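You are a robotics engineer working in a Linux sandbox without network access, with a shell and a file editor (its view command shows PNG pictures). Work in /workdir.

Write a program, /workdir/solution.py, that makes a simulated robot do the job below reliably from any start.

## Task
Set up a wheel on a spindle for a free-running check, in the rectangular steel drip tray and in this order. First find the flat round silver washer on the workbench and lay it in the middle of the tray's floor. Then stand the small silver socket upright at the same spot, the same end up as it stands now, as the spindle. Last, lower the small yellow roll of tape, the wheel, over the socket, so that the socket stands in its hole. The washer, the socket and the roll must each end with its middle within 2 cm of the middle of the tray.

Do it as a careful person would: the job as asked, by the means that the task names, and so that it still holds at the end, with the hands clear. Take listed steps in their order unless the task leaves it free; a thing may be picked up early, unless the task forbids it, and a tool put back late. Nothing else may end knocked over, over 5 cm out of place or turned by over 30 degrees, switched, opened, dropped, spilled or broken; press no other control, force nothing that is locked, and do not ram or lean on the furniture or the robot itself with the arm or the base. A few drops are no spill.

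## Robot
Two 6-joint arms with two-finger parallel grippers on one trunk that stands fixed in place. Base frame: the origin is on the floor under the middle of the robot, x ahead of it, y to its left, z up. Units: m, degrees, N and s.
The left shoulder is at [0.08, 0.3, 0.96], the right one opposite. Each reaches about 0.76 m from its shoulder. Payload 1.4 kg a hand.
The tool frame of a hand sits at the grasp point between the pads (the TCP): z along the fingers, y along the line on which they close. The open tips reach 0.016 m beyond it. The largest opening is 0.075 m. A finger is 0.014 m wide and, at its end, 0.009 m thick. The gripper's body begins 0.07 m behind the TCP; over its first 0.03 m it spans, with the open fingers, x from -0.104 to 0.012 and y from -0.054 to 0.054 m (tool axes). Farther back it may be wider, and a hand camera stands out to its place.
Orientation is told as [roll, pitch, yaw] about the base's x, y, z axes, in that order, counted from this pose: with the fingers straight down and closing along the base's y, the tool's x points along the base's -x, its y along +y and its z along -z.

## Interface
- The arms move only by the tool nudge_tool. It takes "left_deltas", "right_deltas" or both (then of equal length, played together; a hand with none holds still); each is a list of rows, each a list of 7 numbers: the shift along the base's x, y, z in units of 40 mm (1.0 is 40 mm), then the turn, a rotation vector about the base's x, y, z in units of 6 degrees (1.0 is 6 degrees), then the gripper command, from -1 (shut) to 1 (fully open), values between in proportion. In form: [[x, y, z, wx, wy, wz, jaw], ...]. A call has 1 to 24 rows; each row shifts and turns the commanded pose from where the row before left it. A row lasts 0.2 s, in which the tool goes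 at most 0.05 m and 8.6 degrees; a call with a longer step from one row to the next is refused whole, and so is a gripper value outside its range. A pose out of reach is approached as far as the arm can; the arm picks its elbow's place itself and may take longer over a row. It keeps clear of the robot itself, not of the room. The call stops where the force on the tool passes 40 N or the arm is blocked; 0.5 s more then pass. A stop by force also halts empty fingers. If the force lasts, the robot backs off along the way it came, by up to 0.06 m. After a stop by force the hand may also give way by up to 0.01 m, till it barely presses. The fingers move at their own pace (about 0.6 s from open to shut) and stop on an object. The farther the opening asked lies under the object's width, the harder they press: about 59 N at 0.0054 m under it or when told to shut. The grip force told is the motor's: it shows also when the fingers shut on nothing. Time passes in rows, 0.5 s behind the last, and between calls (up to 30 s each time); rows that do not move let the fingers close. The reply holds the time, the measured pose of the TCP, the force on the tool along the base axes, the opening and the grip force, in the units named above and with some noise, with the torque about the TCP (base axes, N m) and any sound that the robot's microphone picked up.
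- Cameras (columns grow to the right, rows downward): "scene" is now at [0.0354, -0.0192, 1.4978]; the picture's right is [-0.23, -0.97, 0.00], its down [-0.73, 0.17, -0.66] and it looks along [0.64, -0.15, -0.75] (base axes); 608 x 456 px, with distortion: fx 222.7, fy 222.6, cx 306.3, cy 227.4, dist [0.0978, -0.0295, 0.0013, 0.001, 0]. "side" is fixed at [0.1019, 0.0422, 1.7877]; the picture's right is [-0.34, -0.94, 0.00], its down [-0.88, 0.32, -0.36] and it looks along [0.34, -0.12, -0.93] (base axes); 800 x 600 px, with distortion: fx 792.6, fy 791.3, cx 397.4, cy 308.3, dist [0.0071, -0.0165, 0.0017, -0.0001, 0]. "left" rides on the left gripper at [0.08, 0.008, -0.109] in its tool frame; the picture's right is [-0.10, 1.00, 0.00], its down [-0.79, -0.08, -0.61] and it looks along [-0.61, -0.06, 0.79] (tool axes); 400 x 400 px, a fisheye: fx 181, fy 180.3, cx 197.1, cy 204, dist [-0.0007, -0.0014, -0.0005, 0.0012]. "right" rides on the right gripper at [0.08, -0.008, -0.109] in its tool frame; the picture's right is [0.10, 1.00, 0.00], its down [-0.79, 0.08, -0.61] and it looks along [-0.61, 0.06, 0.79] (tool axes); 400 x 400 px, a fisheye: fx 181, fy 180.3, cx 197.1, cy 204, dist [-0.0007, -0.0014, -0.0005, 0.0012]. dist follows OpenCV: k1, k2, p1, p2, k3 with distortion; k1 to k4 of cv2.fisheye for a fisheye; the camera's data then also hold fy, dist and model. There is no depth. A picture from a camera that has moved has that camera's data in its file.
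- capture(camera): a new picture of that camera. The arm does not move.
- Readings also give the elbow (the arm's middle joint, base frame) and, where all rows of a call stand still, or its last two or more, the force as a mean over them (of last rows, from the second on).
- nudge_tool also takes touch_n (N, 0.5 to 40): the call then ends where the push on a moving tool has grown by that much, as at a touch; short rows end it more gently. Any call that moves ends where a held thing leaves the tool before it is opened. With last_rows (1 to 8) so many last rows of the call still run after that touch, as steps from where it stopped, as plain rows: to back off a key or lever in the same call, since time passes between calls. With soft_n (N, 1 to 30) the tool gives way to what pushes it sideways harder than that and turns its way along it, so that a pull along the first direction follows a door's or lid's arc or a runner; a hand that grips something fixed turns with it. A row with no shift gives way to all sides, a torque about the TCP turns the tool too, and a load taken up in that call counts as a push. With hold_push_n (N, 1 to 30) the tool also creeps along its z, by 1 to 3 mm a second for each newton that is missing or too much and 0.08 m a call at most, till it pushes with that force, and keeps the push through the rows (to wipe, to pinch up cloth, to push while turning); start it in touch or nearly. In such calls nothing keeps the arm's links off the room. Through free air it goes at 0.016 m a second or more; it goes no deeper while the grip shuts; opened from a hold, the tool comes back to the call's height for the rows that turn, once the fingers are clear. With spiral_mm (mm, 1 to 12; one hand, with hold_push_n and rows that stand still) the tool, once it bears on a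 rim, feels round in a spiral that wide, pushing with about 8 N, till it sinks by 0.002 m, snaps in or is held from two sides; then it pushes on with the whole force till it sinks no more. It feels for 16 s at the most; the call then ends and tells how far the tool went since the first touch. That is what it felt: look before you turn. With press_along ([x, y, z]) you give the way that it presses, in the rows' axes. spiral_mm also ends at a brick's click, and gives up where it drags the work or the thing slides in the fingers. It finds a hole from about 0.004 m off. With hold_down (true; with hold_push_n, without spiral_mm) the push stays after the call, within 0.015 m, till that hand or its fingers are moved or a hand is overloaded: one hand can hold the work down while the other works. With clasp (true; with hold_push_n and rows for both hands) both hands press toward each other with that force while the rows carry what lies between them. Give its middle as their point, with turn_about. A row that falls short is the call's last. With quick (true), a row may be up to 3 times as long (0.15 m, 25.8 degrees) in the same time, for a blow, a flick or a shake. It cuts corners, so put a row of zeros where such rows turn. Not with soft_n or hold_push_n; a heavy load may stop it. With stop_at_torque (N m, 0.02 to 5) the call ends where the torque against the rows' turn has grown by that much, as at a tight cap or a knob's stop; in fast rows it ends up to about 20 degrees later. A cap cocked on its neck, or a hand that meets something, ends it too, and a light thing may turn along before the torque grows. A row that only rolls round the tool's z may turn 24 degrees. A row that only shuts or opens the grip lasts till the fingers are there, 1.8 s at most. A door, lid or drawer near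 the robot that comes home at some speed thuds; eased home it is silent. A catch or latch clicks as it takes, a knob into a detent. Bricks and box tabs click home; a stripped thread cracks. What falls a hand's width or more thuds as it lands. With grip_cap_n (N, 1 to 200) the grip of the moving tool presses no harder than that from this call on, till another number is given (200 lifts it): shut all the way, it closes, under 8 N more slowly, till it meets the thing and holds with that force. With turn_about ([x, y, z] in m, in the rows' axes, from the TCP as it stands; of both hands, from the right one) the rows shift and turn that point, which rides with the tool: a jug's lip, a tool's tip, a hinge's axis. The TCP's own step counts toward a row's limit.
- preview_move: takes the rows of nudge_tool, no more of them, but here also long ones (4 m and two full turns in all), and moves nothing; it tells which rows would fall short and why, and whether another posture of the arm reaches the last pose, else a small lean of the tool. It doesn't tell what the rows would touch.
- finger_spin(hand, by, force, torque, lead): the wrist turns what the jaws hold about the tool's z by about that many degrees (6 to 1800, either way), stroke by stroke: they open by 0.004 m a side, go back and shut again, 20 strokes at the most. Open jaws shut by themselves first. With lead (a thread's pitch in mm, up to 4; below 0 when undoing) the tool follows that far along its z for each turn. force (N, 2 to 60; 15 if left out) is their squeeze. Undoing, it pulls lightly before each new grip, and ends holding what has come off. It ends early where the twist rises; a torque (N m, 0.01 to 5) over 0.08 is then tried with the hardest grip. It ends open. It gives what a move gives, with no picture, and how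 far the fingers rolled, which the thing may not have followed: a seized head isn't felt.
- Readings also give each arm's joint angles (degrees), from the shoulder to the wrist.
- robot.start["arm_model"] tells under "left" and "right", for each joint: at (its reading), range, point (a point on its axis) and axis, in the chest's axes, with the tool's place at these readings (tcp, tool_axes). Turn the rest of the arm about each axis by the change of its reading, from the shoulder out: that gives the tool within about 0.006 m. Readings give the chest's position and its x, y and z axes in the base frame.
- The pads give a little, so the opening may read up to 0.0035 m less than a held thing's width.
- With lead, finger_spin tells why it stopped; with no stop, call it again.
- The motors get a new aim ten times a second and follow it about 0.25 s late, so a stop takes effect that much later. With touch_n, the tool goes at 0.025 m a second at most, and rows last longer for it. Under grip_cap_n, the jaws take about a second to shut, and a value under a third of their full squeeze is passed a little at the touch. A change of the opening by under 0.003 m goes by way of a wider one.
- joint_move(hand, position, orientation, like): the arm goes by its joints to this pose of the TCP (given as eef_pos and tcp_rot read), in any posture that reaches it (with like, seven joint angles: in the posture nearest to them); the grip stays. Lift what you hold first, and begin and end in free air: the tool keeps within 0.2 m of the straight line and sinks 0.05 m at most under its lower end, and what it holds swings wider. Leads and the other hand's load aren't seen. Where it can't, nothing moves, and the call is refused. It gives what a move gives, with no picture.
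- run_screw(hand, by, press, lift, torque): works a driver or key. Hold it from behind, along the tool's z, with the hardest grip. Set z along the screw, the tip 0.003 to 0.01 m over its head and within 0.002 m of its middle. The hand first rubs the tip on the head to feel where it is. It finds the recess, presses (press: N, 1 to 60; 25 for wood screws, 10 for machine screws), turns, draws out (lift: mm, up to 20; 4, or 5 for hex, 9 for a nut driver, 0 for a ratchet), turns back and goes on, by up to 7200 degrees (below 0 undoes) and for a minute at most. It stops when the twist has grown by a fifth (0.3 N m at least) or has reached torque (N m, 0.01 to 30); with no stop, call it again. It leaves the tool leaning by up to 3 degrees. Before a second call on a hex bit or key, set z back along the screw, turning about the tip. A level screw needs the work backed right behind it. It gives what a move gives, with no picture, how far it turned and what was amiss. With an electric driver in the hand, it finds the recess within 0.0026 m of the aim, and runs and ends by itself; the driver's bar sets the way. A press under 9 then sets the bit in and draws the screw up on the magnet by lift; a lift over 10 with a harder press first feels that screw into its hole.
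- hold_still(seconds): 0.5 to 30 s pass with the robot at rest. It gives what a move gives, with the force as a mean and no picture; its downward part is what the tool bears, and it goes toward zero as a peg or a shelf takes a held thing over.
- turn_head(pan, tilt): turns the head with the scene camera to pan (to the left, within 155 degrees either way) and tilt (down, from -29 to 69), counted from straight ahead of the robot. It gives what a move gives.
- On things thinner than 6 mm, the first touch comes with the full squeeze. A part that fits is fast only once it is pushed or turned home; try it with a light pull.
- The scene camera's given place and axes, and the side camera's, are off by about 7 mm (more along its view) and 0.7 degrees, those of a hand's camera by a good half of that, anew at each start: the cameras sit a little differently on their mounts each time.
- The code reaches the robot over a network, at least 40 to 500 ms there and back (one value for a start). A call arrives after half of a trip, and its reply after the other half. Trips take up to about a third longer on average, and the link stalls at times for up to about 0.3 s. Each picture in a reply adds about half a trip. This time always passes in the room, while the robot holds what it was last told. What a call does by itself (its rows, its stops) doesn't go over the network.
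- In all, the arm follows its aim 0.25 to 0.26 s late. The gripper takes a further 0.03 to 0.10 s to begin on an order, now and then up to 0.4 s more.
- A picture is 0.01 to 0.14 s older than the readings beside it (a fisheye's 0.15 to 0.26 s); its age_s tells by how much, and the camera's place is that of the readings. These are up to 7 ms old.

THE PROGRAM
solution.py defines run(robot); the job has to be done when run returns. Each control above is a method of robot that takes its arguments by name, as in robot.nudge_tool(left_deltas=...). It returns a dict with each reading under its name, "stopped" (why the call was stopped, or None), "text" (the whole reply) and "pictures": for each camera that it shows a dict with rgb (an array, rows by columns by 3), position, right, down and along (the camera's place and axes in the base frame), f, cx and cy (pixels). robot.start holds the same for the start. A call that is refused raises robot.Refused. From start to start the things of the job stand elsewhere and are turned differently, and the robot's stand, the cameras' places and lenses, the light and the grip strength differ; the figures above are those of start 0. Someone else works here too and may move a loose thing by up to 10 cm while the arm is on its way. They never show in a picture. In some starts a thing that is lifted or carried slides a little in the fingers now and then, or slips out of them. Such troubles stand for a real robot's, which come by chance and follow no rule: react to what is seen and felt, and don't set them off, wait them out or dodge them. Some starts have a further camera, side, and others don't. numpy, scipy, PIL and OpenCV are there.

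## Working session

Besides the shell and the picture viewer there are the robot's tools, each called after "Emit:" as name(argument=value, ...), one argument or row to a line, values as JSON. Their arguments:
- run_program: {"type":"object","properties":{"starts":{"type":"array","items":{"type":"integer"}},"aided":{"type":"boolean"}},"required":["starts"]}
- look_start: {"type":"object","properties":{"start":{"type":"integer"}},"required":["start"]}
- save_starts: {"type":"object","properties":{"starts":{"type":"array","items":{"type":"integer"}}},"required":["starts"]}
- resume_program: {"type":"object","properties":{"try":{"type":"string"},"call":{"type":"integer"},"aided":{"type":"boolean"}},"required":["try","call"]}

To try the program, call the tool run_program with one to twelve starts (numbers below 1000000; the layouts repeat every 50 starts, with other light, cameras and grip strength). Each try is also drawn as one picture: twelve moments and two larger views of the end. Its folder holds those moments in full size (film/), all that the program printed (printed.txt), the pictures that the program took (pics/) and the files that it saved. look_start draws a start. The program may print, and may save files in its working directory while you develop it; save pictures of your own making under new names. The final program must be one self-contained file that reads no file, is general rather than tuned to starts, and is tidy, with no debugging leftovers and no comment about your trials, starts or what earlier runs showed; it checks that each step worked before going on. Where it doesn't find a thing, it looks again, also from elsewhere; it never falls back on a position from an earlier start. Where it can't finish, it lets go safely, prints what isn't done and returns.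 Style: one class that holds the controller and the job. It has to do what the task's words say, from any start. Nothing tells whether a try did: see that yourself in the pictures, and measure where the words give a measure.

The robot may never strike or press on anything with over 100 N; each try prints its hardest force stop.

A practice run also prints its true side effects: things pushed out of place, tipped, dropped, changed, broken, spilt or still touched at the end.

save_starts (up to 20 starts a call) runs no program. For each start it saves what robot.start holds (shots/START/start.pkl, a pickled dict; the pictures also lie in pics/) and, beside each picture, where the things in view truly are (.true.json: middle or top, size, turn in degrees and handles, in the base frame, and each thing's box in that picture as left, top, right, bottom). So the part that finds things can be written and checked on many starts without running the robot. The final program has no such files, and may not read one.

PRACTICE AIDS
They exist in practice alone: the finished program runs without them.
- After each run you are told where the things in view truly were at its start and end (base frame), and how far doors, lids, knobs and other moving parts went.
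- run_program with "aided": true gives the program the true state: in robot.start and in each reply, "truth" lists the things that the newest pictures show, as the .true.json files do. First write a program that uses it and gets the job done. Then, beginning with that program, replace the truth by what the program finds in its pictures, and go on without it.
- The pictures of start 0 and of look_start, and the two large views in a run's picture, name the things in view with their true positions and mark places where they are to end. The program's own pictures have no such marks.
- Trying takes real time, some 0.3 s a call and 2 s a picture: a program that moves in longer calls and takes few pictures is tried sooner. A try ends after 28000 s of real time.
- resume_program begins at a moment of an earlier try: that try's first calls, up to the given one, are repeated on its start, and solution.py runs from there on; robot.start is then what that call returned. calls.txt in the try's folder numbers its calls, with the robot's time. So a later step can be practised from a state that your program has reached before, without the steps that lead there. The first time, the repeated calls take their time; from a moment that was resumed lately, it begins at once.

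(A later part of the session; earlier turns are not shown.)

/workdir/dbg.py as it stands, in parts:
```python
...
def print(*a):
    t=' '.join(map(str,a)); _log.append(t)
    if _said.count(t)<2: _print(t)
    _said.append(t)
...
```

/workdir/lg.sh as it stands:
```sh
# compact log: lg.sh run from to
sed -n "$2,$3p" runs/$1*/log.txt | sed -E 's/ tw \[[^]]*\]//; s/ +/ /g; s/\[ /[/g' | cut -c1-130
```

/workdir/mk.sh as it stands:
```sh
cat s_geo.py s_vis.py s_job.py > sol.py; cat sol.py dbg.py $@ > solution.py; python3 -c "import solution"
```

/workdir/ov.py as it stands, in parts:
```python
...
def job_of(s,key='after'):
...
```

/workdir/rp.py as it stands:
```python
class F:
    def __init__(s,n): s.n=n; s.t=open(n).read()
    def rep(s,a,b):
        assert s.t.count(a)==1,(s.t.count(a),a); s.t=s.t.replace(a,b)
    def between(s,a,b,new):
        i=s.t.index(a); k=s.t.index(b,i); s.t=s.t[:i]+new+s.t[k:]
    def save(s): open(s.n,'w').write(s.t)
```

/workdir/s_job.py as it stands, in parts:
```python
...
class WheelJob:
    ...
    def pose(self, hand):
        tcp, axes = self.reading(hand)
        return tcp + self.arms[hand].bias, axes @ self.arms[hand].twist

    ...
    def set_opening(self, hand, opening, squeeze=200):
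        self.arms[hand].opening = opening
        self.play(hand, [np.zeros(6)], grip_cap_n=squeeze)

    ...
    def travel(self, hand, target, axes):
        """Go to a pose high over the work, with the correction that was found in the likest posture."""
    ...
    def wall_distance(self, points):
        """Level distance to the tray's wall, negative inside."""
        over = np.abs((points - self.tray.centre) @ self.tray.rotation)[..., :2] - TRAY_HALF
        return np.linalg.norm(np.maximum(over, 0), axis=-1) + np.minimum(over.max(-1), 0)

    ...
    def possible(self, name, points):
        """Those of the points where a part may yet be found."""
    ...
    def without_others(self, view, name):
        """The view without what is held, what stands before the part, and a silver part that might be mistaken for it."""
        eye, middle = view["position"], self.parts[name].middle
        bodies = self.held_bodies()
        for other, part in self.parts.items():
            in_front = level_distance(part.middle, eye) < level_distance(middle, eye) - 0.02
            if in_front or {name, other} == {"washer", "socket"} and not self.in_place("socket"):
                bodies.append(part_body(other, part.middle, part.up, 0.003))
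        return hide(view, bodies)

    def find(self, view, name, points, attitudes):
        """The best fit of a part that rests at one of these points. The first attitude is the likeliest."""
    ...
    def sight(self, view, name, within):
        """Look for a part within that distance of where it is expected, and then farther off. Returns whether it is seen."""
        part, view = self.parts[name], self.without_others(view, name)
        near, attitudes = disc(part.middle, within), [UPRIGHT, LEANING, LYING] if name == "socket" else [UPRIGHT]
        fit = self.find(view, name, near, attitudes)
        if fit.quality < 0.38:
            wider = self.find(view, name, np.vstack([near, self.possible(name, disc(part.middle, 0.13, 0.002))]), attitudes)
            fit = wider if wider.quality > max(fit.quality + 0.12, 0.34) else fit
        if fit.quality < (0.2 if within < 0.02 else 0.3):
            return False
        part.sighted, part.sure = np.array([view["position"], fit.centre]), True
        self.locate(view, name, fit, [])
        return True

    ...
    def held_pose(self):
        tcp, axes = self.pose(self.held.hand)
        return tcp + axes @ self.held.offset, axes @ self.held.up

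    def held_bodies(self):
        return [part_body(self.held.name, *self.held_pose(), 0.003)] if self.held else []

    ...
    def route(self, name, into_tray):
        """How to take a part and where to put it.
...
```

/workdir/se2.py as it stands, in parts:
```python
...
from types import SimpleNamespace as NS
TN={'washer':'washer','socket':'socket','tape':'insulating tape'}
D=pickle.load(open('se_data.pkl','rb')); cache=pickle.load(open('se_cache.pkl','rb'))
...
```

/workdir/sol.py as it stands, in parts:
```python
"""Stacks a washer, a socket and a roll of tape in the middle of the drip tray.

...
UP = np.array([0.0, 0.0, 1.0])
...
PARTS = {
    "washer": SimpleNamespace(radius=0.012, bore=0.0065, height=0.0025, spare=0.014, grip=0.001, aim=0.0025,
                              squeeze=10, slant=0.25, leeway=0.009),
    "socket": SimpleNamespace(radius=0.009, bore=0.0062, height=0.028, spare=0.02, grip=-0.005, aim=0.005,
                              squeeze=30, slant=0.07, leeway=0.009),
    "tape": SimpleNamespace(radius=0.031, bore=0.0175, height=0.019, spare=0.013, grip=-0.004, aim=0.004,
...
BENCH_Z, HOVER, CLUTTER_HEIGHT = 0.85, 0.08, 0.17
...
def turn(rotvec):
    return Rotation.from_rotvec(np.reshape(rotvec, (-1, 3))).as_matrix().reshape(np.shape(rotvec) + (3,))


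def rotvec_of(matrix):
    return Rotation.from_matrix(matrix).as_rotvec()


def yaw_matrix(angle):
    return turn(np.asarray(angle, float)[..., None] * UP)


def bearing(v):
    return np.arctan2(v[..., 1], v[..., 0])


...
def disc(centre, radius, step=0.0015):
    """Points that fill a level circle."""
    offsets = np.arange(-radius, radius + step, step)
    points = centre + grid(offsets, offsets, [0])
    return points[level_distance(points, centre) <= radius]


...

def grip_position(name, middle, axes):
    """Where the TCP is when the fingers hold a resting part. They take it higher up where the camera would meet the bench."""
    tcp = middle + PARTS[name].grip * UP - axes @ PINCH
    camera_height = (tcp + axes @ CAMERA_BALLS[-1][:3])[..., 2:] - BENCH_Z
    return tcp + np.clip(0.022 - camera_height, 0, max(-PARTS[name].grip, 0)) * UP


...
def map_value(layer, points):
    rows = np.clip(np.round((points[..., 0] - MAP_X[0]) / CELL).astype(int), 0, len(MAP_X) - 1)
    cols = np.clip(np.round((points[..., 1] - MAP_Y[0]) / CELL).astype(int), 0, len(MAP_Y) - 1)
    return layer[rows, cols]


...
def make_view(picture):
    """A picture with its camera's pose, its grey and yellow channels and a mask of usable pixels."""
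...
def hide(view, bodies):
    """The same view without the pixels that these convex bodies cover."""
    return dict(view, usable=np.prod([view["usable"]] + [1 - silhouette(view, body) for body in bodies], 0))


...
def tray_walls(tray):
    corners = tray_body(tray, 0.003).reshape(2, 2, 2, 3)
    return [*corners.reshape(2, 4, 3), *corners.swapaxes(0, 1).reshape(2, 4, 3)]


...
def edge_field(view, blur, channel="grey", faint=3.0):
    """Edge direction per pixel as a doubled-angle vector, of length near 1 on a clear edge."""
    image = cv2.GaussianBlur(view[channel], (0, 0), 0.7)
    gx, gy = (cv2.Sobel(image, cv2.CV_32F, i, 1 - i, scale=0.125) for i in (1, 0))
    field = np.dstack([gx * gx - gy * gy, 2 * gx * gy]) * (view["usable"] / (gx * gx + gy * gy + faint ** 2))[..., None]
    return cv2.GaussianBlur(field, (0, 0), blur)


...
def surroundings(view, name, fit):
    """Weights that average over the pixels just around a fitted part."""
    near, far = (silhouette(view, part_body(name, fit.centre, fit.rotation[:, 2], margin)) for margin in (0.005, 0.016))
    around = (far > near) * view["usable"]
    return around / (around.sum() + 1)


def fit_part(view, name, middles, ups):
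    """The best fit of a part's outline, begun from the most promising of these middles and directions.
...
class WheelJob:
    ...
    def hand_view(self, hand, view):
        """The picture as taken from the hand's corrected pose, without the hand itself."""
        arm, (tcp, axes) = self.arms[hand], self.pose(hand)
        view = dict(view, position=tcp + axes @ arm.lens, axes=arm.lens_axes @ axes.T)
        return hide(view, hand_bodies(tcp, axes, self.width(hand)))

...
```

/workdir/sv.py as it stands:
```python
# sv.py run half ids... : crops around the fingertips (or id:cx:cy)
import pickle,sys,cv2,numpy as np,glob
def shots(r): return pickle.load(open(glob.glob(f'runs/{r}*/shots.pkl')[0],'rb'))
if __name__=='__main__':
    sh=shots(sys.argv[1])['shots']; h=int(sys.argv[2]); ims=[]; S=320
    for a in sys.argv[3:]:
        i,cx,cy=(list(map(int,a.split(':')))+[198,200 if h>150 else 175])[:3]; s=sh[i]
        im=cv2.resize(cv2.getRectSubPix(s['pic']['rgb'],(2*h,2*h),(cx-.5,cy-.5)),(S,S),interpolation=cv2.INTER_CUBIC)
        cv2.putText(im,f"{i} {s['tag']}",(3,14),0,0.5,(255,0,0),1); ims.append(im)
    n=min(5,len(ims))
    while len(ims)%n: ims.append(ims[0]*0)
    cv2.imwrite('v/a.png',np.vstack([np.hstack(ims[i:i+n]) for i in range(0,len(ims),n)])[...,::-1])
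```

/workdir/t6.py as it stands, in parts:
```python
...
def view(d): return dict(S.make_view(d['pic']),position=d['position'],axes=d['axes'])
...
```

```bash
cd /workdir && cut -c1-150 runs/028_start135/log.txt | sed -n 1,90p
```

```text
[  6] survey tray [478.6 -59.5 850.0] 98.3
[  6]     tape [ 430.0  253.0  859.5] err [ 2.0  1.8  0.5] tilt 0
[  6]     socket [ 547.0  172.0  864.0] err [ 1.6  3.2  0.0] tilt 0
[  6]     washer [ 526.0 -308.0  851.2] err [ 2.2 -2.7  0.2] tilt 0
[  6] route washer right cost 0.0 head/lean -1/20 30/20 tray
[  9] #1 r [455.9 -77.0 975.5] b [ 3.1 -1.7  5.7] tw [ 0.9 -2.7  0.1] w 75.0 tray 0.88 0.94 
[  9] route washer right cost 0.0 head/lean -1/24 30/24 tray
[ 12] #2 r [ 526.5 -308.7  947.5] b [ 4.6 -4.4  4.2] tw [ 0.6 -3.4  0.1] w 38.3 tray 0.84 0.49 
[ 12]     washer r0.04 q 0.66  [ 525.1 -304.8  851.2]  err [ 1.3  0.5  0.2] tilt 0
[ 14] #3 r [ 524.7 -305.1  883.6] b [ 5.5 -5.6  4.0] tw [ 0.6 -3.2  0.5] w 38.3 tray 0.88 0.42 
[ 14]     washer follow q 0.73  [ 524.6 -305.0  851.2]  err [ 0.9  0.3  0.2] tilt 0
[ 22]   sink True at [-1.0 -0.3  0.5] short [ 0.8 -2.4  2.9]
[ 23] #4 r [ 521.1 -304.9  867.5] b [ 5.4 -5.2  4.1] tw [ 0.6 -3.0  0.5] w 38.3 tray 0.90 0.40 TOUCH -0.6
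[ 23]     washer follow q 0.71  [ 524.2 -305.0  851.2]  err [ 0.4  0.3  0.2] tilt 0
[ 24]   shut: w 22.5 F 13.8
[ 26] #5 r [ 524.4 -305.2  949.2] b [ 5.3 -5.4  3.6] tw [ 0.6 -3.2  0.2] w 22.6 tray 0.90 0.49 
[ 26]     held q  off [  3.8  16.2] err [ 2.7  0.0 -0.2] tilt 1
[ 26] route washer right cost 0.0 head/lean - 30/24 tray
dropped washer 0.39 wall 0.013
[ 31] #6 r [475.3 -60.6 951.4] b [ 3.0 -1.1  4.3] tw [ 1.0 -3.0  0.0] w 12.6 tray 0.88 0.80 
Setback: the washer is not in the fingers.
[ 34] #7 r [475.4 -60.4 951.5] b [ 2.9 -0.9  4.4] tw [ 1.0 -3.0  0.0] w 37.4 tray 0.87 0.82 
[ 34]     washer r0.015 q 0.06 0.12 NONE [478.2 -59.0 855.2]  err [-28.2 152.4   4.2] tilt 0
[ 34] route washer right cost 0.5 head/lean 10/24 10/24 tray
[ 37] #8 r [475.3 -59.0 952.1] b [ 2.7 -0.0  4.1] tw [ 0.1 -3.1  0.3] w 37.4 tray 0.86 0.89 
[ 37]     washer r0.04 q 0.13 0.18 NONE [478.2 -59.0 855.2]  err [-28.2 152.4   4.2] tilt 0
Setback: the washer is not where it was expected.
[ 41] survey tray [477.5 -61.8 850.0] 98.4
[ 41]     tape [ 430.0  253.0  859.5] err [ 3.6  4.2  0.5] tilt 0
[ 41]     socket [ 547.0  172.0  864.0] err [ 3.0  5.4  0.0] tilt 0
[ 41] route washer right cost 0.0 head/lean -1/20 30/20 tray
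[ 44] #10 r [452.9 -78.8 977.9] b [ 1.7 -3.6  5.4] tw [ 0.8 -2.8 -0.1] w 37.4 tray 0.88 0.92 
[ 44] route washer right cost 0.0 head/lean -1/24 30/24 tray
[ 47] #11 r [ 528.4 -314.3  945.2] b [ 3.6 -6.8  3.8] tw [ 0.6 -3.4  0.1] w 37.4 tray 0.89 0.46 
[ 47]     washer r0.04 q 0.12 0.34 NONE [ 527.5 -311.8  851.2]  err [ 22.0 -98.2   0.2] tilt 0
Setback: the washer is not where it was expected.
[ 52] survey tray [480.6 -55.5 850.0] 98.2
[ 52]     tape [ 430.0  253.0  859.5] err [-0.5 -2.3  0.5] tilt 0
[ 52]     socket [ 547.0  172.0  864.0] err [-0.8 -0.8  0.0] tilt 0
[ 52] route washer right cost 1.9 head/lean 27/28 30/24 tray
[ 55] #13 r [459.4 -68.1 976.2] b [ 5.0  2.3  5.4] tw [ 0.9 -3.0  0.2] w 37.4 tray 0.89 0.90 
[ 55] route washer right cost 1.9 head/lean 27/28 30/24 tray
[ 58] #14 r [ 429.1 -262.4  950.7] b [ 6.1 -1.7  5.2] tw [ 0.9 -2.6 -0.6] w 37.4 tray 0.87 0.81 
[ 58]     washer r0.04 q 0.09 0.33 NONE [ 430.6 -255.5  851.2]  err [-77.6 -48.1   0.2] tilt 0
Setback: the washer is not where it was expected.
[ 62] survey tray [478.5 -59.6 850.0] 98.4
[ 62]     tape [ 430.0  253.0  859.5] err [ 2.4  2.0  0.5] tilt 0
[ 62]     socket [ 547.0  172.0  864.0] err [ 1.9  3.2  0.0] tilt 0
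[ 62] route washer right cost 3.0 head/lean 14/40 20/32 tray
[ 65] #16 r [455.2 -76.1 975.7] b [ 2.9 -1.7  5.7] tw [ 1.0 -2.8  0.1] w 37.4 tray 0.88 0.91 
[ 65] route washer right cost 3.1 head/lean 14/40 20/32 tray
[ 68] #17 r [ 624.5 -358.7  949.2] b [ 2.9 -1.3  6.6] tw [ 1.0 -3.0 -0.8] w 37.4 tray 0.88 0.31 
[ 68]     washer r0.04 q 0.06 0.46  [ 730.1 -401.0  851.2]  err [ 223.6 -189.5    0.2] tilt 0
[ 68] route washer right cost 23.2 head/lean -9/52 10/36 tray
[ 72] #18 r [ 702.6 -396.7  935.0] b [ 2.9 -1.3  6.6] tw [ 1.0 -3.0 -0.8] w 37.4 tray 0.00 0.00 
[ 72]     washer r0.04 q 0.47  [ 749.2 -406.1  851.2]  err [ 242.8 -194.6    0.2] tilt 0
[ 72] route washer right cost 113.3 head/lean -9/52 10/36 tray
[ 74] #19 r [ 702.6 -397.0  934.7] b [ 2.9 -1.3  6.6] tw [ 1.0 -3.0 -0.8] w 37.4 tray 0.00 0.00 
[ 74]     washer r0.04 q 0.46  [ 748.6 -406.3  851.2]  err [ 242.1 -194.8    0.2] tilt 0
Setback: the right arm stopped in row 5 (right hand): the force on the tool passed its limit at 40 N (the readings are from after the stop); the comma
[ 76] route washer right cost 73.7 head/lean -9/52 10/36 tray
[ 79] #20 r [452.7 -76.5 982.4] b [ 2.7 -1.6  5.4] tw [ 0.8 -2.9  0.0] w 37.4 tray 0.89 0.93 
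Setback: there is no way to move the washer from where it seems to be.
[ 83] survey tray [477.3 -61.2 850.0] 98.3
[ 83]     tape [ 430.0  253.0  859.5] err [ 3.5  3.4  0.5] tilt 0
[ 83]     socket [ 547.0  172.0  864.0] err [ 3.1  4.8  0.0] tilt 0
[ 83] route washer right cost 2.3 head/lean -11/40 20/32 tray
[ 86] #22 r [451.9 -79.8 975.7] b [ 1.5 -3.9  5.5] tw [ 0.7 -3.2  0.1] w 37.4 tray 0.89 0.90 
[ 86] route washer right cost 2.5 head/lean -11/40 20/32 tray
[ 89] #23 r [ 621.4 -408.0  947.7] b [ 1.5 -3.9  5.5] tw [ 0.7 -3.2  0.1] w 37.4 tray 0.00 0.00 
[ 89]     washer r0.04 q 0.16 0.49  [ 711.4 -401.1  851.2]  err [ 206.3 -188.1    0.2] tilt 0
[ 89] route washer right cost 19.3 head/lean -9/52 10/36 tray
[ 93] #24 r [ 701.9 -398.9  947.1] b [ 1.5 -3.9  5.5] tw [ 0.7 -3.2  0.1] w 37.4 tray 0.00 0.00 
[ 93]     washer r0.04 q 0.44  [ 742.4 -404.4  851.2]  err [ 237.2 -191.4    0.2] tilt 0
[ 93] route washer right cost 72.3 head/lean -9/52 10/36 tray
[ 95] #25 r [ 702.0 -398.8  947.3] b [ 1.5 -3.9  5.5] tw [ 0.7 -3.2  0.1] w 37.4 tray 0.00 0.00 
[ 95]     washer r0.04 q 0.49  [ 711.6 -398.7  851.2]  err [ 206.5 -185.8    0.2] tilt 0
[ 95] route washer right cost 19.3 head/lean -9/52 10/36 tray
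[ 99] #26 r [ 703.2 -398.3  954.6] b [ 1.5 -3.9  5.5] tw [ 0.7 -3.2  0.1] w 37.4 tray 0.00 0.00 
[ 99]     washer r0.04 q 0.49  [ 742.5 -404.4  851.2]  err [ 237.4 -191.4    0.2] tilt 0
[ 99] route washer right cost 72.9 head/lean -9/52 10/36 tray
[101] #27 r [ 703.2 -398.1  954.3] b [ 1.5 -3.9  5.5] tw [ 0.7 -3.2  0.1] w 37.4 tray 0.00 0.00 
[101]     washer r0.04 q 0.47  [ 741.5 -404.6  851.2]  err [ 236.3 -191.6    0.2] tilt 0
Setback: the right arm stopped in row 5 (right hand): the force on the tool passed its limit at 40 N (the readings are from after the stop); the comma
[103] route washer right cost 36.6 head/lean -9/52 10/36 tray
[106] #28 r [450.0 -76.7 983.8] b [ 1.3 -2.6  5.6] tw [ 0.8 -2.9 -0.1] w 37.4 tray 0.89 0.93 
[106] route washer right cost 82.3 head/lean -9/52 10/36 tray
[111] #29 r [ 704.8 -399.1  955.0] b [ 1.3 -2.6  5.6] tw [ 0.8 -2.9 -0.1] w 37.4 tray 0.00 0.00 
[111]     washer r0.04 q 0.46  [ 711.1 -400.6  851.2]  err [ 205.9 -187.6    0.2] tilt 0
[111] route washer right cost 21.1 head/lean -29/52 10/36 tray
```

```bash
cd /workdir && cat > q1.py <<'EOF'
# q1.py run name ids : quality parts of the fit at the true place
import sys,numpy as np,sol as S,ov
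from sv import shots
TN={'washer':'washer','socket':'socket','tape':'insulating tape'}
def true_mid(j,s,name,sh):
    t=[t for t in s['truth'] if t['name']==TN[name]]
    if not t: return None
    tr=[t for x in sh for t in x['truth'] or [] if t['name']=='drip tray'][0]
    a=np.radians(tr['yaw']); b=S.bearing(j.tray.rotation[:,0]); d=(b-a+np.pi/2)%np.pi-np.pi/2
    return S.yaw_matrix(d)@(np.array(t[0]['centre'])-[*tr.get('top',tr.get('centre'))[:2],.85])+j.tray.centre
if __name__=='__main__':
  sh=shots(sys.argv[1])['shots']; name=sys.argv[2]
  for k in map(int,sys.argv[3:]):
    s=sh[k]; j=ov.job_of(s); v=j.hand_view(s['cam'],S.make_view(s['pic'])); m=true_mid(j,s,name,sh)
    for lab,vv in(('plain',v),('walls hidden',S.hide(v,S.tray_walls(j.tray)))):
        f=S.fit_part(vv,name,S.disc(m,0.008),S.UPRIGHT)
        busy=np.linalg.norm(S.edge_field(vv,.6,'grey',faint=8),axis=2)
        print(k,lab,'q %.2f sup %.2f shown %.2f busy %.2f'%(f.quality,f.support,f.shown,(busy*S.surroundings(vv,name,f)).sum()),(f.centre-m).round(4),np.linalg.norm(m-v['position']).round(3))
EOF
python3 q1.py 028_start135 washer 2 6 7 8 10 11 13 14 16 17
```

```text
2 plain q 0.68 sup 0.73 shown 1.00 busy 0.02 [ 0.0017  0.0005 -0.0006] 0.205
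2 walls hidden q 0.68 sup 0.73 shown 1.00 busy 0.02 [ 0.0017  0.0005 -0.0006] 0.205
6 plain q -0.03 sup 0.14 shown 1.00 busy 0.18 [-0.0033 -0.006  -0.0001] 0.231
6 walls hidden q -0.04 sup 0.00 shown 0.00 busy 0.06 [-0.0005 -0.0065  0.    ] 0.231
7 plain q -0.04 sup 0.13 shown 1.00 busy 0.18 [-0.0034 -0.0061 -0.0002] 0.231
7 walls hidden q -0.03 sup 0.00 shown 0.00 busy 0.05 [ 0.004  -0.0065  0.    ] 0.231
8 plain q -0.06 sup 0.15 shown 1.00 busy 0.22 [ 0.0042  0.006  -0.0001] 0.258
8 walls hidden q -0.22 sup 0.00 shown 0.00 busy 0.36 [0.0025 0.007  0.    ] 0.258
10 plain q 0.08 sup 0.29 shown 1.00 busy 0.16 [-0.0011 -0.0059  0.0007] 0.256
10 walls hidden q 0.00 sup 0.35 shown 0.14 busy 0.10 [-0.0027 -0.0072  0.001 ] 0.256
11 plain q 0.35 sup 0.60 shown 1.00 busy 0.14 [-0.0005 -0.0014 -0.0006] 0.22
11 walls hidden q 0.46 sup 0.58 shown 0.70 busy 0.07 [-0.0009 -0.0011 -0.0006] 0.22
13 plain q 0.05 sup 0.26 shown 1.00 busy 0.16 [-0.0016 -0.0061  0.0002] 0.254
13 walls hidden q -0.05 sup 0.17 shown 0.06 busy 0.11 [-0.0034 -0.0066  0.0002] 0.254
14 plain q 0.34 sup 0.63 shown 1.00 busy 0.12 [ 0.0016 -0.002   0.0002] 0.277
14 walls hidden q 0.37 sup 0.63 shown 0.72 busy 0.10 [-0.0021  0.0016  0.0005] 0.277
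16 plain q 0.04 sup 0.25 shown 1.00 busy 0.18 [-0.0016 -0.0061  0.0002] 0.254
16 walls hidden q -0.05 sup 0.08 shown 0.08 busy 0.12 [-0.0035 -0.0069  0.0002] 0.254
17 plain q -0.07 sup 0.23 shown 0.20 busy 0.21 [ 0.007   0.0006 -0.0006] 0.234
17 walls hidden q -0.03 sup 0.00 shown 0.00 busy 0.07 [0.0025 0.007  0.    ] 0.234
```

```bash
cd /workdir && sh lg.sh 028_start133 1 400 | grep -v '#' | cut -c1-120 | awk 'NR>18' | head -90
```

```text
[41] washer r0.04 q 0.70 [534.2 -31.3 855.2] err [0.8 0.8 0.2] tilt 0
[43] washer follow q [534.2 -31.3 855.2] err [0.8 0.8 0.2] tilt 0
[49] sink True at [0.7 0.1 0.8] short [-4.7 1.2 2.8]
[50] washer follow q [534.2 -31.3 855.2] err [0.8 0.8 0.2] tilt 0
[51] shut: w 22.7 F 11.5
[53] held q off [5.7 15.5] err [-2.8 -0.2 1.1] tilt 1
[53] route washer right cost 1.3 head/lean - 11/36 tray
[55] held q off [5.7 15.5] err [-2.2 0.8 0.8] tilt 5
[57] held q off [5.7 15.5] err [-1.3 1.0 1.3] tilt 6
[59] sink False at [0.1 0.1 0.6] short [-4.1 0.2]
[62] washer r0.015 q 0.77 [541.9 -16.1 855.2] err [0.6 0.9 0.2] tilt 0
[62] put done q 0.77
[62] route socket left cost 3.1 head/lean 1/40 -13/40 tray
[67] tape r0.04 q 0.74 [550.6 230.4 859.5] err [0.8 -9.6 0.5] tilt 0
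[67] socket r0.04 q 0.58 [621.6 300.0 864.0] err [-0.7 -10.5 0.0] tilt 0
[69] socket follow q 0.52 [623.4 299.9 864.0] err [1.1 -10.6 0.0] tilt 0
[74] sink False at [-0.7 -0.6 -0.3] short [1.0 -2.2 -5.1]
[75] socket follow q 0.55 [624.7 300.8 864.0] err [2.4 -9.7 0.0] tilt 0
[76] shut: w 16.2 F 27.2
[78] held q off [-0.5 12.9] err [2.9 -11.3 1.5] tilt 2
[78] route socket left cost 2.0 head/lean - -13/40 tray
dropped socket 0.55 wall -0.002
Setback: the socket is not in the fingers.
[86] socket r0.015 q 0.11 0.16 0.20 0.18 0.20 0.26 NONE [539.7 -18.0 870.5] err [-50.6 -166.3 12.5] tilt 90
[86] route socket right cost 1.5 head/lean 20/36 11/36 tray
[91] socket r0.04 q 0.07 0.08 0.10 0.24 0.32 0.23 NONE [539.7 -18.0 870.5] err [-50.6 -166.3 12.5] tilt 90
Setback: the socket is not where it was expected.
[95] survey tray [540.0 -13.0 850.0] 90.3
[95] socket [568.0 151.0 864.0] err [-23.0 -0.3 6.0] tilt 90
[95] route socket left cost 14.3 head/lean -76/48 -3/44 tray
[98] route socket left cost 15.0 head/lean -76/52 -3/48 tray
[101] tape r0.04 q 0.50 [550.1 247.5 859.5] err [1.7 -0.5 0.5] tilt 0
[101] socket r0.04 q 0.26 0.32 0.40 [591.8 151.3 859.0] LYING 114 (0.04) err [0.9 -0.0 1.0] tilt 90
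Setback: there is no way to move the socket from where it seems to be.
[105] survey tray [539.1 -15.9 850.0] 90.5
[105] socket [571.0 142.0 864.0] err [-18.6 -6.5 6.0] tilt 90
[105] route socket left cost 21.4 head/lean -87/48 -3/44 tray
[107] route socket left cost 33.7 head/lean 93/-12 50/-8 RELAY [450.0 300.0 864.0]
[114] tape r0.04 q 0.61 [550.1 247.9 859.5] err [3.4 2.7 0.5] tilt 0
[114] socket r0.04 q 0.23 0.25 0.47 [591.6 149.8 859.0] LYING 114 (0.31) err [2.0 1.3 1.0] tilt 90
[114] route socket left cost 45.9 head/lean -66/44 71/-32 RELAY [450.0 240.0 864.0]
[119] tape r0.04 q 0.34 0.66 [579.2 228.1 859.5] err [32.6 -17.1 0.5] tilt 0
[119] socket r0.04 q 0.24 0.26 0.17 0.27 0.27 0.28 NONE [591.6 149.8 859.0] LYING 114 (0.31) err [2.0 1.3 1.0] tilt 90
Setback: the socket is not where it was expected.
[120] route socket left cost 17.6 head/lean -56/52 -3/48 tray
[124] tape r0.04 q 0.70 [549.6 245.9 859.5] err [2.9 0.8 0.5] tilt 0
[124] socket r0.04 q 0.28 0.34 0.48 [591.6 149.0 859.0] LYING 116 (0.35) err [2.0 0.5 1.0] tilt 90
Setback: there is no way to move the socket from where it seems to be.
[128] survey tray [540.0 -15.6 850.0] 90.4
[128] socket [568.0 148.0 864.0] err [-22.9 -0.7 6.0] tilt 90
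[128] route socket left cost 14.6 head/lean -77/48 -3/44 tray
[131] route socket left cost 15.8 head/lean -77/48 -3/44 tray
[134] tape r0.04 q 0.49 [550.9 245.6 859.5] err [2.7 0.1 0.5] tilt 0
[134] socket r0.04 q 0.27 0.27 0.33 0.27 0.27 0.33 [594.3 157.3 859.0] LYING -54 (0.29) err [3.4 8.5 1.0] tilt 90
[134] route socket left cost 68.8 head/lean -54/48 66/48 RELAY [450.0 270.0 864.0]
[138] tape r0.04 q 0.48 [551.2 247.8 859.5] err [2.9 2.4 0.5] tilt 0
[138] socket r0.04 q 0.28 0.34 0.49 [593.4 150.1 859.0] LYING -65 (0.23) err [2.4 1.3 1.0] tilt 90
[141] socket follow q 0.40 0.40 [591.7 148.4 859.0] LYING -66 (0.20) err [0.8 -0.3 1.0] tilt 90
[147] sink True at [5.6 3.5 12.7] short [4.5 6.8]
Setback: the left hand met something on its way down.
[153] survey tray [540.1 -13.5 850.0] 90.2
Setback: there is no way to move the socket from where it seems to be.
[156] survey tray [539.5 -15.5 850.0] 90.2
[156] socket [568.0 148.0 864.0] err [-22.8 -1.7 6.0] tilt 90
[156] route socket left cost 14.6 head/lean -77/48 -3/44 tray
[159] route socket left cost 16.1 head/lean -77/48 -3/48 tray
[162] tape r0.04 q 0.45 [549.9 245.4 859.5] err [1.5 -1.1 0.5] tilt 0
[162] socket r0.04 q 0.22 0.29 0.40 [591.4 149.7 859.0] LYING 114 (0.04) err [0.6 0.0 1.0] tilt 90
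Setback: there is no way to move the socket from where it seems to be.
[167] survey tray [539.4 -15.9 850.0] 90.3
[167] socket [571.0 139.0 864.0] err [-19.6 -10.4 6.0] tilt 90
[167] route socket left cost 40.1 head/lean 93/-24 70/-20 RELAY [450.0 300.0 864.0]
[170] route socket left cost 35.5 head/lean 93/-12 50/-8 RELAY [450.0 300.0 864.0]
[175] tape r0.04 q 0.31 0.31 [569.1 275.7 859.5] err [21.0 29.6 0.5] tilt 0
[175] socket r0.04 q 0.11 0.13 0.21 0.27 0.27 0.26 NONE [571.0 139.0 864.0] err [-19.6 -10.4 6.0] tilt 90
Setback: the socket is not where it was expected.
[179] survey tray [540.2 -12.7 850.0] 90.2
[179] socket [508.0 241.0 864.0] err [-83.7 88.5 6.0] tilt 90
[179] route socket left cost 2.4 head/lean 2/40 -13/40 tray
[182] route socket left cost 3.1 head/lean 2/40 -13/40 tray
[185] tape r0.04 q 0.75 [549.7 247.6 859.5] err [0.3 -1.7 0.5] tilt 0
[185] socket r0.04 q 0.14 0.14 0.19 0.24 0.17 0.25 NONE [508.0 241.0 864.0] err [-83.7 88.5 6.0] tilt 90
Setback: the socket is not where it was expected.
[189] survey tray [539.5 -15.0 850.0] 90.3
[189] socket [517.0 223.0 864.0] err [-73.6 72.7 6.0] tilt 90
[189] route socket left cost 10.1 head/lean 40/40 -13/40 tray
[192] route socket left cost 10.7 head/lean 40/40 -13/40 tray
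[195] tape r0.04 q 0.67 [546.5 254.5 859.5] err [-1.6 7.5 0.5] tilt 0
[195] socket r0.04 q 0.20 0.23 0.19 0.29 0.23 0.34 NONE [517.0 223.0 864.0] err [-73.6 72.7 6.0] tilt 90
Setback: the socket is not where it was expected.
```

```bash
cd /workdir && python3 - <<'EOF'
from rp import F
j=F('s_job.py')
j.rep('''        """The view without what is held, what stands before the part, and a silver part that might be mistaken for it."""
        eye, middle = view["position"], self.parts[name].middle
        bodies = self.held_bodies()
''','''        """The view without what is held, what stands before the part, and a silver part that might be mistaken for it."""
        eye, middle = view["position"], self.parts[name].middle
        bodies = self.held_bodies() + (tray_walls(self.tray) if name == "washer" and view["tray_seen"] else [])
''')
j.rep('''        fit = self.find(view, name, near, attitudes)
        if fit.quality < 0.38:
            wider = self.find(view, name, np.vstack([near, self.possible(name, disc(part.middle, 0.13, 0.002))]), attitudes)
''','''        fit = self.find(view, name, near, attitudes)
        if fit.quality < 0.38:
            far = self.possible(name, disc(part.middle, 0.13, 0.002))
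            wider = self.find(view, name, np.vstack([near, far[map_value(self.room, far) > 0.008]]), attitudes)
''')
j.save()
EOF
cat > x_drop1.py <<'EOF'
class Exp(Dbg):
    ROUNDS=45
    dropped=False
    def put(s,route):
        n,h=s.held.name,s.held.hand
        if not hasattr(s,'rng'):
            s.rng=np.random.default_rng(int(s.tray.centre[0]*1e6)); s.victim=list(PARTS)[s.rng.integers(3)]
        if n==s.victim and not s.dropped:
            s.dropped=True
            tcp,A=s.pose(h); goal=route.place+HOVER*UP-route.put_axes@s.held.offset
            f=s.rng.uniform(0,1); s.travel(h,tcp+f*(goal-tcp),turn(f*rotvec_of(route.put_axes@A.T))@A)
            o=s.arms[h].opening; s.set_opening(h,0.075 if n=='tape' else 0.03); s.set_opening(h,o)
            print('dropped',n,round(f,2),'wall',s.wall_distance(s.held_pose()[0]).round(3))
        super().put(route)
Dbg=Exp
EOF
grep -l "not in the fingers" runs/0{1,2}[0-9]*/printed.txt | grep -v 028 | tr '\n' ' '; sh mk.sh x_drop1.py
```

```text
runs/020_start25/printed.txt runs/020_start26/printed.txt runs/020_start27/printed.txt runs/020_start28/printed.txt runs/020_start29/printed.txt runs/020_start32/printed.txt runs/025_start81/printed.txt 
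```

```bash
cd /workdir && for r in 024 025 026 027; do cat runs/${r}_*/printed.txt; done | cut -c1-70 | sort | uniq -c | sort -rn; grep -l "not in the fingers\|left the\|SOUND" runs/0*/printed.txt | tr '\n' ' '
```

```text
     46 The wheel is on its spindle.
      7 Setback: the washer is no longer where it was.
      4 Setback: the tape is no longer where it was.
      2 Setback: the washer is not where it was expected.
      2 Setback: the right hand met something on its way down.
      2 Setback: the left hand did not get where it was sent.
      2 Setback: the fingers missed the washer.
      1 Setback: the washer has left its place.
      1 Setback: the tape is not in the fingers.
      1 Setback: the tape came down on something else.
      1 Setback: the socket has left its place.
      1 Setback: the right hand did not get where it was sent.
      1 Setback: the right arm stopped in row 9 (right hand): the held thing l
      1 Setback: the fingers did not come down around the socket.
runs/008_start10/printed.txt runs/009_start4/printed.txt runs/009_start6/printed.txt runs/009_start8/printed.txt runs/010_start0/printed.txt runs/012_start0/printed.txt runs/012_start10/printed.txt runs/013_start2/printed.txt runs/013_start5/printed.txt runs/014_start11/printed.txt runs/014_start5/printed.txt runs/015_start30/printed.txt runs/016_start7/printed.txt runs/017_start22/printed.txt runs/017_start30/printed.txt runs/020_start25/printed.txt runs/020_start26/printed.txt runs/020_start27/printed.txt runs/020_start28/printed.txt runs/020_start29/printed.txt runs/020_start32/printed.txt runs/021_start33/printed.txt runs/022_start26/printed.txt runs/025_start81/printed.txt runs/026_start100/printed.txt runs/028_start105/printed.txt runs/028_start130/printed.txt runs/028_start131/printed.txt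 runs/028_start132/printed.txt runs/028_start133/printed.txt runs/028_start135/printed.txt runs/028_start137/printed.txt runs/028_start139/printed.txt 
```

Emit:
run_program(
  starts=[135,150,151,152,153,154,155,156,157,158,159,160],
  aided=true,
)

```text
start 135: the program ran to its end; ended at 209 s after 142 calls; force stops 0; side effects: none; picture: runs/029_start135/film.png
truly, at the start (base frame, m): washer middle [0.517, -0.3, 0.851], turned -49.0 degrees; drip tray top [0.473, -0.054, 0.854], turned 98.0 degrees; socket middle [0.541, 0.174, 0.864], turned -179.0 degrees; insulating tape middle [0.424, 0.257, 0.859], turned -111.0 degrees; dust cap middle [0.72, -0.53, 0.858], turned -90.0 degrees; drip tray middle [0.473, -0.054, 0.875], turned 98.0 degrees; filter bowl middle [0.69, 0.375, 0.91], turned -90.0 degrees; sponge middle [0.69, 0.52, 0.866]
truly, at the end (base frame, m): washer middle [0.476, -0.058, 0.855], turned -16.0 degrees; drip tray top [0.473, -0.054, 0.854], turned 98.0 degrees; socket middle [0.48, -0.063, 0.871], turned 133.0 degrees; insulating tape middle [0.479, -0.063, 0.863], turned -167.0 degrees
truly, parts that move: sander trigger turns from 0 (shut) to 6 (open) degrees: -0 at the start, -0 to -0 on the way, -0 at the end
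dropped tape 0.46 wall 0.03
Setback: the tape is not in the fingers.
Setback: the tape is not where it was expected.
The wheel is on its spindle.

start 150: the program ran to its end; ended at 257 s after 163 calls; force stops 0; side effects: none; picture: runs/029_start150/film.png
truly, at the start (base frame, m): washer middle [0.5, -0.319, 0.851], turned 8.0 degrees; drip tray top [0.472, -0.105, 0.854], turned 83.0 degrees; socket middle [0.573, 0.161, 0.864], turned 10.0 degrees; insulating tape middle [0.457, 0.182, 0.859], turned -55.0 degrees; drip tray middle [0.472, -0.105, 0.875], turned 83.0 degrees; sponge middle [0.69, 0.37, 0.866]; filter bowl middle [0.69, 0.225, 0.91], turned -90.0 degrees; nut middle [0.742, 0.49, 0.868], turned -50.0 degrees; metal sleeve middle [0.69, -0.185, 0.905], turned -78.0 degrees; scouring pad middle [0.695, -0.405, 0.855]; filter bowl middle [0.8, 0.24, 0.91], turned -90.0 degrees; steel parts dish middle [0.75, 0.51, 0.871], turned -90.0 degrees; nut middle [0.742, 0.528, 0.868], turned -90.0 degrees; nut middle [0.762, 0.509, 0.868], turned -70.0 degrees; metal sleeve middle [0.75, -0.275, 0.905], turned -88.0 degrees
truly, at the end (base frame, m): washer middle [0.476, -0.105, 0.855], turned 22.0 degrees; drip tray top [0.472, -0.105, 0.854], turned 83.0 degrees; socket middle [0.474, -0.106, 0.871], turned -4.0 degrees; insulating tape middle [0.474, -0.106, 0.863], turned -63.0 degrees
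truly, parts that move: sander trigger turns from 0 (shut) to 6 (open) degrees: -0 at the start, -0 to -0 on the way, -0 at the end; tare key slides from 0 (shut) to 2 (open) mm: -0 at the start, -0 to -0 on the way, -0 at the end
Setback: the washer is no longer where it was.
dropped socket 0.68 wall -0.053
Setback: the socket is not in the fingers.
The wheel is on its spindle.

start 151: the program ran to its end; ended at 301 s after 196 calls; force stops 0; side effects: none; picture: runs/029_start151/film.png
truly, at the start (base frame, m): washer middle [0.395, -0.43, 0.851], turned 107.0 degrees; drip tray top [0.49, -0.15, 0.854], turned -90.0 degrees; socket middle [0.484, 0.182, 0.864], turned 112.0 degrees; insulating tape middle [0.552, 0.095, 0.859], turned -126.0 degrees; sponge middle [0.69, 0.37, 0.866]; filter bowl middle [0.69, 0.225, 0.91], turned -90.0 degrees; nut middle [0.742, 0.49, 0.868], turned -50.0 degrees; filter bowl middle [0.8, 0.24, 0.91], turned -90.0 degrees; steel parts dish middle [0.75, 0.51, 0.871], turned -90.0 degrees; nut middle [0.742, 0.528, 0.868], turned -90.0 degrees; nut middle [0.762, 0.509, 0.868], turned -70.0 degrees; scouring pad middle [0.695, -0.405, 0.855]; dust cap middle [0.72, -0.68, 0.858], turned -90.0 degrees
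truly, at the end (base frame, m): washer middle [0.498, -0.147, 0.855], turned 63.0 degrees; drip tray top [0.49, -0.15, 0.854], turned -90.0 degrees; socket middle [0.496, -0.149, 0.871], turned 61.0 degrees; insulating tape middle [0.501, -0.149, 0.863], turned -179.0 degrees
truly, parts that move: tare key slides from 0 (shut) to 2 (open) mm: -0 at the start, -0 to -0 on the way, -0 at the end
dropped washer 0.61 wall -0.032
Setback: the washer is not in the fingers.
The wheel is on its spindle.

start 152: the program ran to its end; ended at 261 s after 157 calls; force stops 0; side effects: none; picture: runs/029_start152/film.png
truly, at the start (base frame, m): washer middle [0.6, -0.287, 0.851], turned -121.0 degrees; drip tray top [0.501, -0.073, 0.854], turned 87.0 degrees; socket middle [0.574, 0.247, 0.864], turned 62.0 degrees; insulating tape middle [0.464, 0.253, 0.859], turned -93.0 degrees; drip tray middle [0.501, -0.073, 0.875], turned 87.0 degrees; filter bowl middle [0.69, 0.325, 0.91], turned -90.0 degrees; scouring pad middle [0.695, -0.305, 0.855]; sponge middle [0.69, 0.47, 0.866]; metal sleeve middle [0.69, -0.085, 0.905], turned -78.0 degrees; metal sleeve middle [0.75, -0.175, 0.905], turned -88.0 degrees; filter bowl middle [0.8, 0.34, 0.91], turned -90.0 degrees; filter housing middle [0.755, 0.115, 0.995], turned -86.0 degrees; dust cap middle [0.72, -0.58, 0.858], turned -90.0 degrees; nut middle [0.742, 0.59, 0.868], turned -50.0 degrees
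truly, at the end (base frame, m): washer middle [0.501, -0.075, 0.855], turned -121.0 degrees; drip tray top [0.501, -0.073, 0.854], turned 87.0 degrees; socket middle [0.499, -0.076, 0.871], turned 57.0 degrees; insulating tape middle [0.502, -0.078, 0.863], turned -107.0 degrees
truly, parts that move: sander trigger turns from 0 (shut) to 6 (open) degrees: -0 at the start, -0 to -0 on the way, -0 at the end
dropped washer 0.69 wall -0.071
Setback: the washer is not in the fingers.
The wheel is on its spindle.

start 153: the program ran to its end; ended at 320 s after 197 calls; force stops 0; side effects: none; picture: runs/029_start153/film.png
truly, at the start (base frame, m): washer middle [0.577, -0.336, 0.851], turned 159.0 degrees; drip tray top [0.523, -0.051, 0.854], turned 84.0 degrees; socket middle [0.503, 0.172, 0.864], turned 143.0 degrees; insulating tape middle [0.443, 0.251, 0.859], turned -90.0 degrees; filter bowl middle [0.74, 0.325, 0.91], turned -90.0 degrees; drip tray middle [0.523, -0.051, 0.875], turned 84.0 degrees; sponge middle [0.74, 0.47, 0.866]; dust cap middle [0.77, -0.58, 0.858], turned -90.0 degrees
truly, at the end (base frame, m): washer middle [0.52, -0.052, 0.855], turned 144.0 degrees; drip tray top [0.523, -0.051, 0.854], turned 84.0 degrees; socket middle [0.521, -0.053, 0.871], turned 140.0 degrees; insulating tape middle [0.525, -0.054, 0.863], turned -99.0 degrees
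truly, parts that move: sander trigger turns from 0 (shut) to 6 (open) degrees: -0 at the start, -0 to -0 on the way, -0 at the end
Setback: the washer is no longer where it was.
Setback: the right arm stopped in row 9 (right hand): the held thing left the tool; the commanded pose is now the measured one.
Setback: the right arm stopped in row 5 (right hand): the held thing left the tool; the commanded pose is now the measured one.
dropped socket 0.11 wall 0.054
Setback: the socket is not in the fingers.
Setback: the socket is not where it was expected.
The wheel is on its spindle.

start 154: the program ran to its end; ended at 247 s after 161 calls; force stops 0; side effects: none; picture: runs/029_start154/film.png
truly, at the start (base frame, m): washer middle [0.51, -0.314, 0.851], turned -176.0 degrees; drip tray top [0.506, -0.12, 0.854], turned 90.0 degrees; socket middle [0.599, 0.285, 0.864], turned 64.0 degrees; insulating tape middle [0.452, 0.258, 0.859], turned -27.0 degrees; drip tray middle [0.506, -0.12, 0.875], turned 90.0 degrees; filter bowl middle [0.69, 0.325, 0.91], turned -90.0 degrees; sponge middle [0.69, 0.47, 0.866]; scouring pad middle [0.695, -0.305, 0.855]; filter housing middle [0.755, 0.115, 0.995], turned -86.0 degrees; filter bowl middle [0.8, 0.34, 0.91], turned -90.0 degrees; metal sleeve middle [0.69, -0.085, 0.905], turned -78.0 degrees
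truly, at the end (base frame, m): washer middle [0.509, -0.122, 0.855], turned -160.0 degrees; drip tray top [0.506, -0.12, 0.854], turned 90.0 degrees; socket middle [0.509, -0.123, 0.871], turned 72.0 degrees; insulating tape middle [0.511, -0.121, 0.863], turned -77.0 degrees
truly, parts that move: sander trigger turns from 0 (shut) to 6 (open) degrees: -0 at the start, -0 to -0 on the way, -0 at the end; tare key slides from 0 (shut) to 2 (open) mm: -0 at the start, -0 to -0 on the way, -0 at the end
dropped washer 0.8 wall -0.098
Setback: the washer is not in the fingers.
Setback: the tape is no longer where it was.
The wheel is on its spindle.

start 155: the program ran to its end; ended at 211 s after 133 calls; force stops 0; side effects: none; picture: runs/029_start155/film.png
truly, at the start (base frame, m): washer middle [0.38, -0.388, 0.851], turned -68.0 degrees; drip tray top [0.469, -0.197, 0.854], turned 91.0 degrees; socket middle [0.525, 0.116, 0.864], turned 41.0 degrees; insulating tape middle [0.42, 0.202, 0.859], turned -89.0 degrees; filter bowl middle [0.69, 0.275, 0.91], turned -90.0 degrees; sponge middle [0.69, 0.42, 0.866]; filter bowl middle [0.8, 0.29, 0.91], turned -90.0 degrees; drip tray middle [0.469, -0.197, 0.875], turned 91.0 degrees; filter housing middle [0.755, 0.065, 0.995], turned -86.0 degrees; dust cap middle [0.72, -0.63, 0.858], turned -90.0 degrees; steel parts dish middle [0.75, 0.56, 0.871], turned -90.0 degrees
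truly, at the end (base frame, m): washer middle [0.474, -0.194, 0.855], turned 1.0 degrees; drip tray top [0.469, -0.197, 0.854], turned 91.0 degrees; socket middle [0.472, -0.197, 0.871], turned 4.0 degrees; insulating tape middle [0.477, -0.197, 0.863], turned -138.0 degrees
Setback: the washer is no longer where it was.
dropped socket 0.88 wall -0.093
Setback: the socket is not in the fingers.
The wheel is on its spindle.

start 156: the program ran to its end; ended at 184 s after 126 calls; force stops 0; side effects: insulating tape was dropped, not set down; picture: runs/029_start156/film.png
truly, at the start (base frame, m): washer middle [0.582, -0.318, 0.851], turned -159.0 degrees; drip tray top [0.528, -0.125, 0.854], turned 100.0 degrees; socket middle [0.616, 0.225, 0.864], turned -76.0 degrees; insulating tape middle [0.484, 0.185, 0.859], turned -117.0 degrees; drip tray middle [0.528, -0.125, 0.875], turned 100.0 degrees; filter bowl middle [0.74, 0.275, 0.91], turned -90.0 degrees; sponge middle [0.74, 0.42, 0.866]; scouring pad middle [0.745, -0.355, 0.855]
truly, at the end (base frame, m): washer middle [0.527, -0.128, 0.855], turned -157.0 degrees; drip tray top [0.528, -0.125, 0.854], turned 100.0 degrees; socket middle [0.53, -0.128, 0.871], turned -101.0 degrees; insulating tape middle [0.528, -0.124, 0.863], turned -155.0 degrees
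truly, parts that move: sander trigger turns from 0 (shut) to 6 (open) degrees: -0 at the start, -0 to -0 on the way, -0 at the end
dropped tape 0.98 wall -0.099
Setback: the tape is not in the fingers.
The wheel is on its spindle.

start 157: the program ran to its end; ended at 189 s after 136 calls; force stops 0; side effects: none; picture: runs/029_start157/film.png
truly, at the start (base frame, m): washer middle [0.377, -0.21, 0.851], turned 59.0 degrees; drip tray top [0.516, 0.028, 0.854], turned -90.0 degrees; socket middle [0.609, 0.345, 0.864], turned -9.0 degrees; insulating tape middle [0.498, 0.245, 0.859], turned -8.0 degrees; drip tray middle [0.516, 0.028, 0.875], turned -90.0 degrees; scouring pad middle [0.695, -0.255, 0.855]; filter bowl middle [0.69, 0.375, 0.91], turned -90.0 degrees; sponge middle [0.69, 0.52, 0.866]; filter housing middle [0.755, 0.165, 0.995], turned -86.0 degrees; dust cap middle [0.72, -0.53, 0.858], turned -90.0 degrees; metal sleeve middle [0.75, -0.125, 0.905], turned -88.0 degrees; metal sleeve middle [0.69, -0.035, 0.905], turned -78.0 degrees; filter bowl middle [0.8, 0.39, 0.91], turned -90.0 degrees
truly, at the end (base frame, m): washer middle [0.518, 0.027, 0.855], turned 92.0 degrees; drip tray top [0.516, 0.028, 0.854], turned -90.0 degrees; socket middle [0.52, 0.025, 0.871], turned -15.0 degrees; insulating tape middle [0.522, 0.025, 0.863], turned -18.0 degrees
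dropped washer 0.62 wall -0.047
Setback: the washer is not in the fingers.
The wheel is on its spindle.

start 158: the program ran to its end; ended at 224 s after 151 calls; force stops 0; side effects: none; picture: runs/029_start158/film.png
truly, at the start (base frame, m): washer middle [0.565, -0.204, 0.851], turned -72.0 degrees; drip tray top [0.594, 0.043, 0.854], turned -97.0 degrees; socket middle [0.748, 0.291, 0.864], turned -19.0 degrees; insulating tape middle [0.554, 0.27, 0.859], turned -22.0 degrees; drip tray middle [0.594, 0.043, 0.875], turned -97.0 degrees
truly, at the end (base frame, m): washer middle [0.597, 0.042, 0.855], turned -63.0 degrees; drip tray top [0.594, 0.043, 0.854], turned -97.0 degrees; socket middle [0.602, 0.04, 0.871], turned -4.0 degrees; insulating tape middle [0.602, 0.041, 0.863], turned -33.0 degrees
dropped tape 0.09 wall 0.058
Setback: the tape is not in the fingers.
Setback: the tape is not where it was expected.
Setback: the tape is no longer where it was.
The wheel is on its spindle.

start 159: the program ran to its end; ended at 198 s after 125 calls; force stops 0; side effects: none; picture: runs/029_start159/film.png
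truly, at the start (base frame, m): washer middle [0.508, -0.281, 0.851], turned 129.0 degrees; drip tray top [0.49, -0.05, 0.854], turned -90.0 degrees; socket middle [0.524, 0.143, 0.864], turned -3.0 degrees; insulating tape middle [0.416, 0.152, 0.859], turned 40.0 degrees; filter bowl middle [0.69, 0.325, 0.91], turned -90.0 degrees; sponge middle [0.69, 0.47, 0.866]; drip tray middle [0.49, -0.05, 0.875], turned -90.0 degrees; dust cap middle [0.72, -0.58, 0.858], turned -90.0 degrees; filter bowl middle [0.8, 0.34, 0.91], turned -90.0 degrees; filter housing middle [0.755, 0.115, 0.995], turned -86.0 degrees; scouring pad middle [0.695, -0.305, 0.855]
truly, at the end (base frame, m): washer middle [0.493, -0.053, 0.855], turned 105.0 degrees; drip tray top [0.49, -0.05, 0.854], turned -90.0 degrees; socket middle [0.489, -0.052, 0.871], turned -4.0 degrees; insulating tape middle [0.492, -0.054, 0.863], turned 84.0 degrees
truly, parts that move: sander trigger turns from 0 (shut) to 6 (open) degrees: -0 at the start, -0 to -0 on the way, -0 at the end
dropped washer 0.52 wall -0.028
Setback: the washer is not in the fingers.
The wheel is on its spindle.

start 160: the program ran to its end; ended at 232 s after 141 calls; force stops 0; side effects: none; picture: runs/029_start160/film.png
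truly, at the start (base frame, m): washer middle [0.533, -0.33, 0.851], turned -69.0 degrees; drip tray top [0.473, -0.013, 0.854], turned -68.0 degrees; socket middle [0.449, 0.269, 0.864], turned 103.0 degrees; insulating tape middle [0.527, 0.246, 0.859], turned 119.0 degrees; filter bowl middle [0.69, 0.325, 0.91], turned -90.0 degrees; drip tray middle [0.473, -0.013, 0.875], turned -68.0 degrees; sponge middle [0.69, 0.47, 0.866]; dust cap middle [0.72, -0.58, 0.858], turned -90.0 degrees; filter housing middle [0.755, 0.115, 0.995], turned -86.0 degrees; filter bowl middle [0.8, 0.34, 0.91], turned -90.0 degrees; scouring pad middle [0.695, -0.305, 0.855]
truly, at the end (base frame, m): washer middle [0.477, -0.016, 0.855], turned -41.0 degrees; drip tray top [0.473, -0.013, 0.854], turned -68.0 degrees; socket middle [0.477, -0.015, 0.871], turned 84.0 degrees; insulating tape middle [0.474, -0.014, 0.863], turned 88.0 degrees
truly, parts that move: sander trigger turns from 0 (shut) to 6 (open) degrees: -0 at the start, -0 to -0 on the way, -0 at the end; tare key slides from 0 (shut) to 2 (open) mm: -0 at the start, -0 to -0 on the way, -0 at the end
dropped washer 0.34 wall 0.064
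Setback: the washer is not in the fingers.
Setback: the washer is not where it was expected.
The wheel is on its spindle.
```

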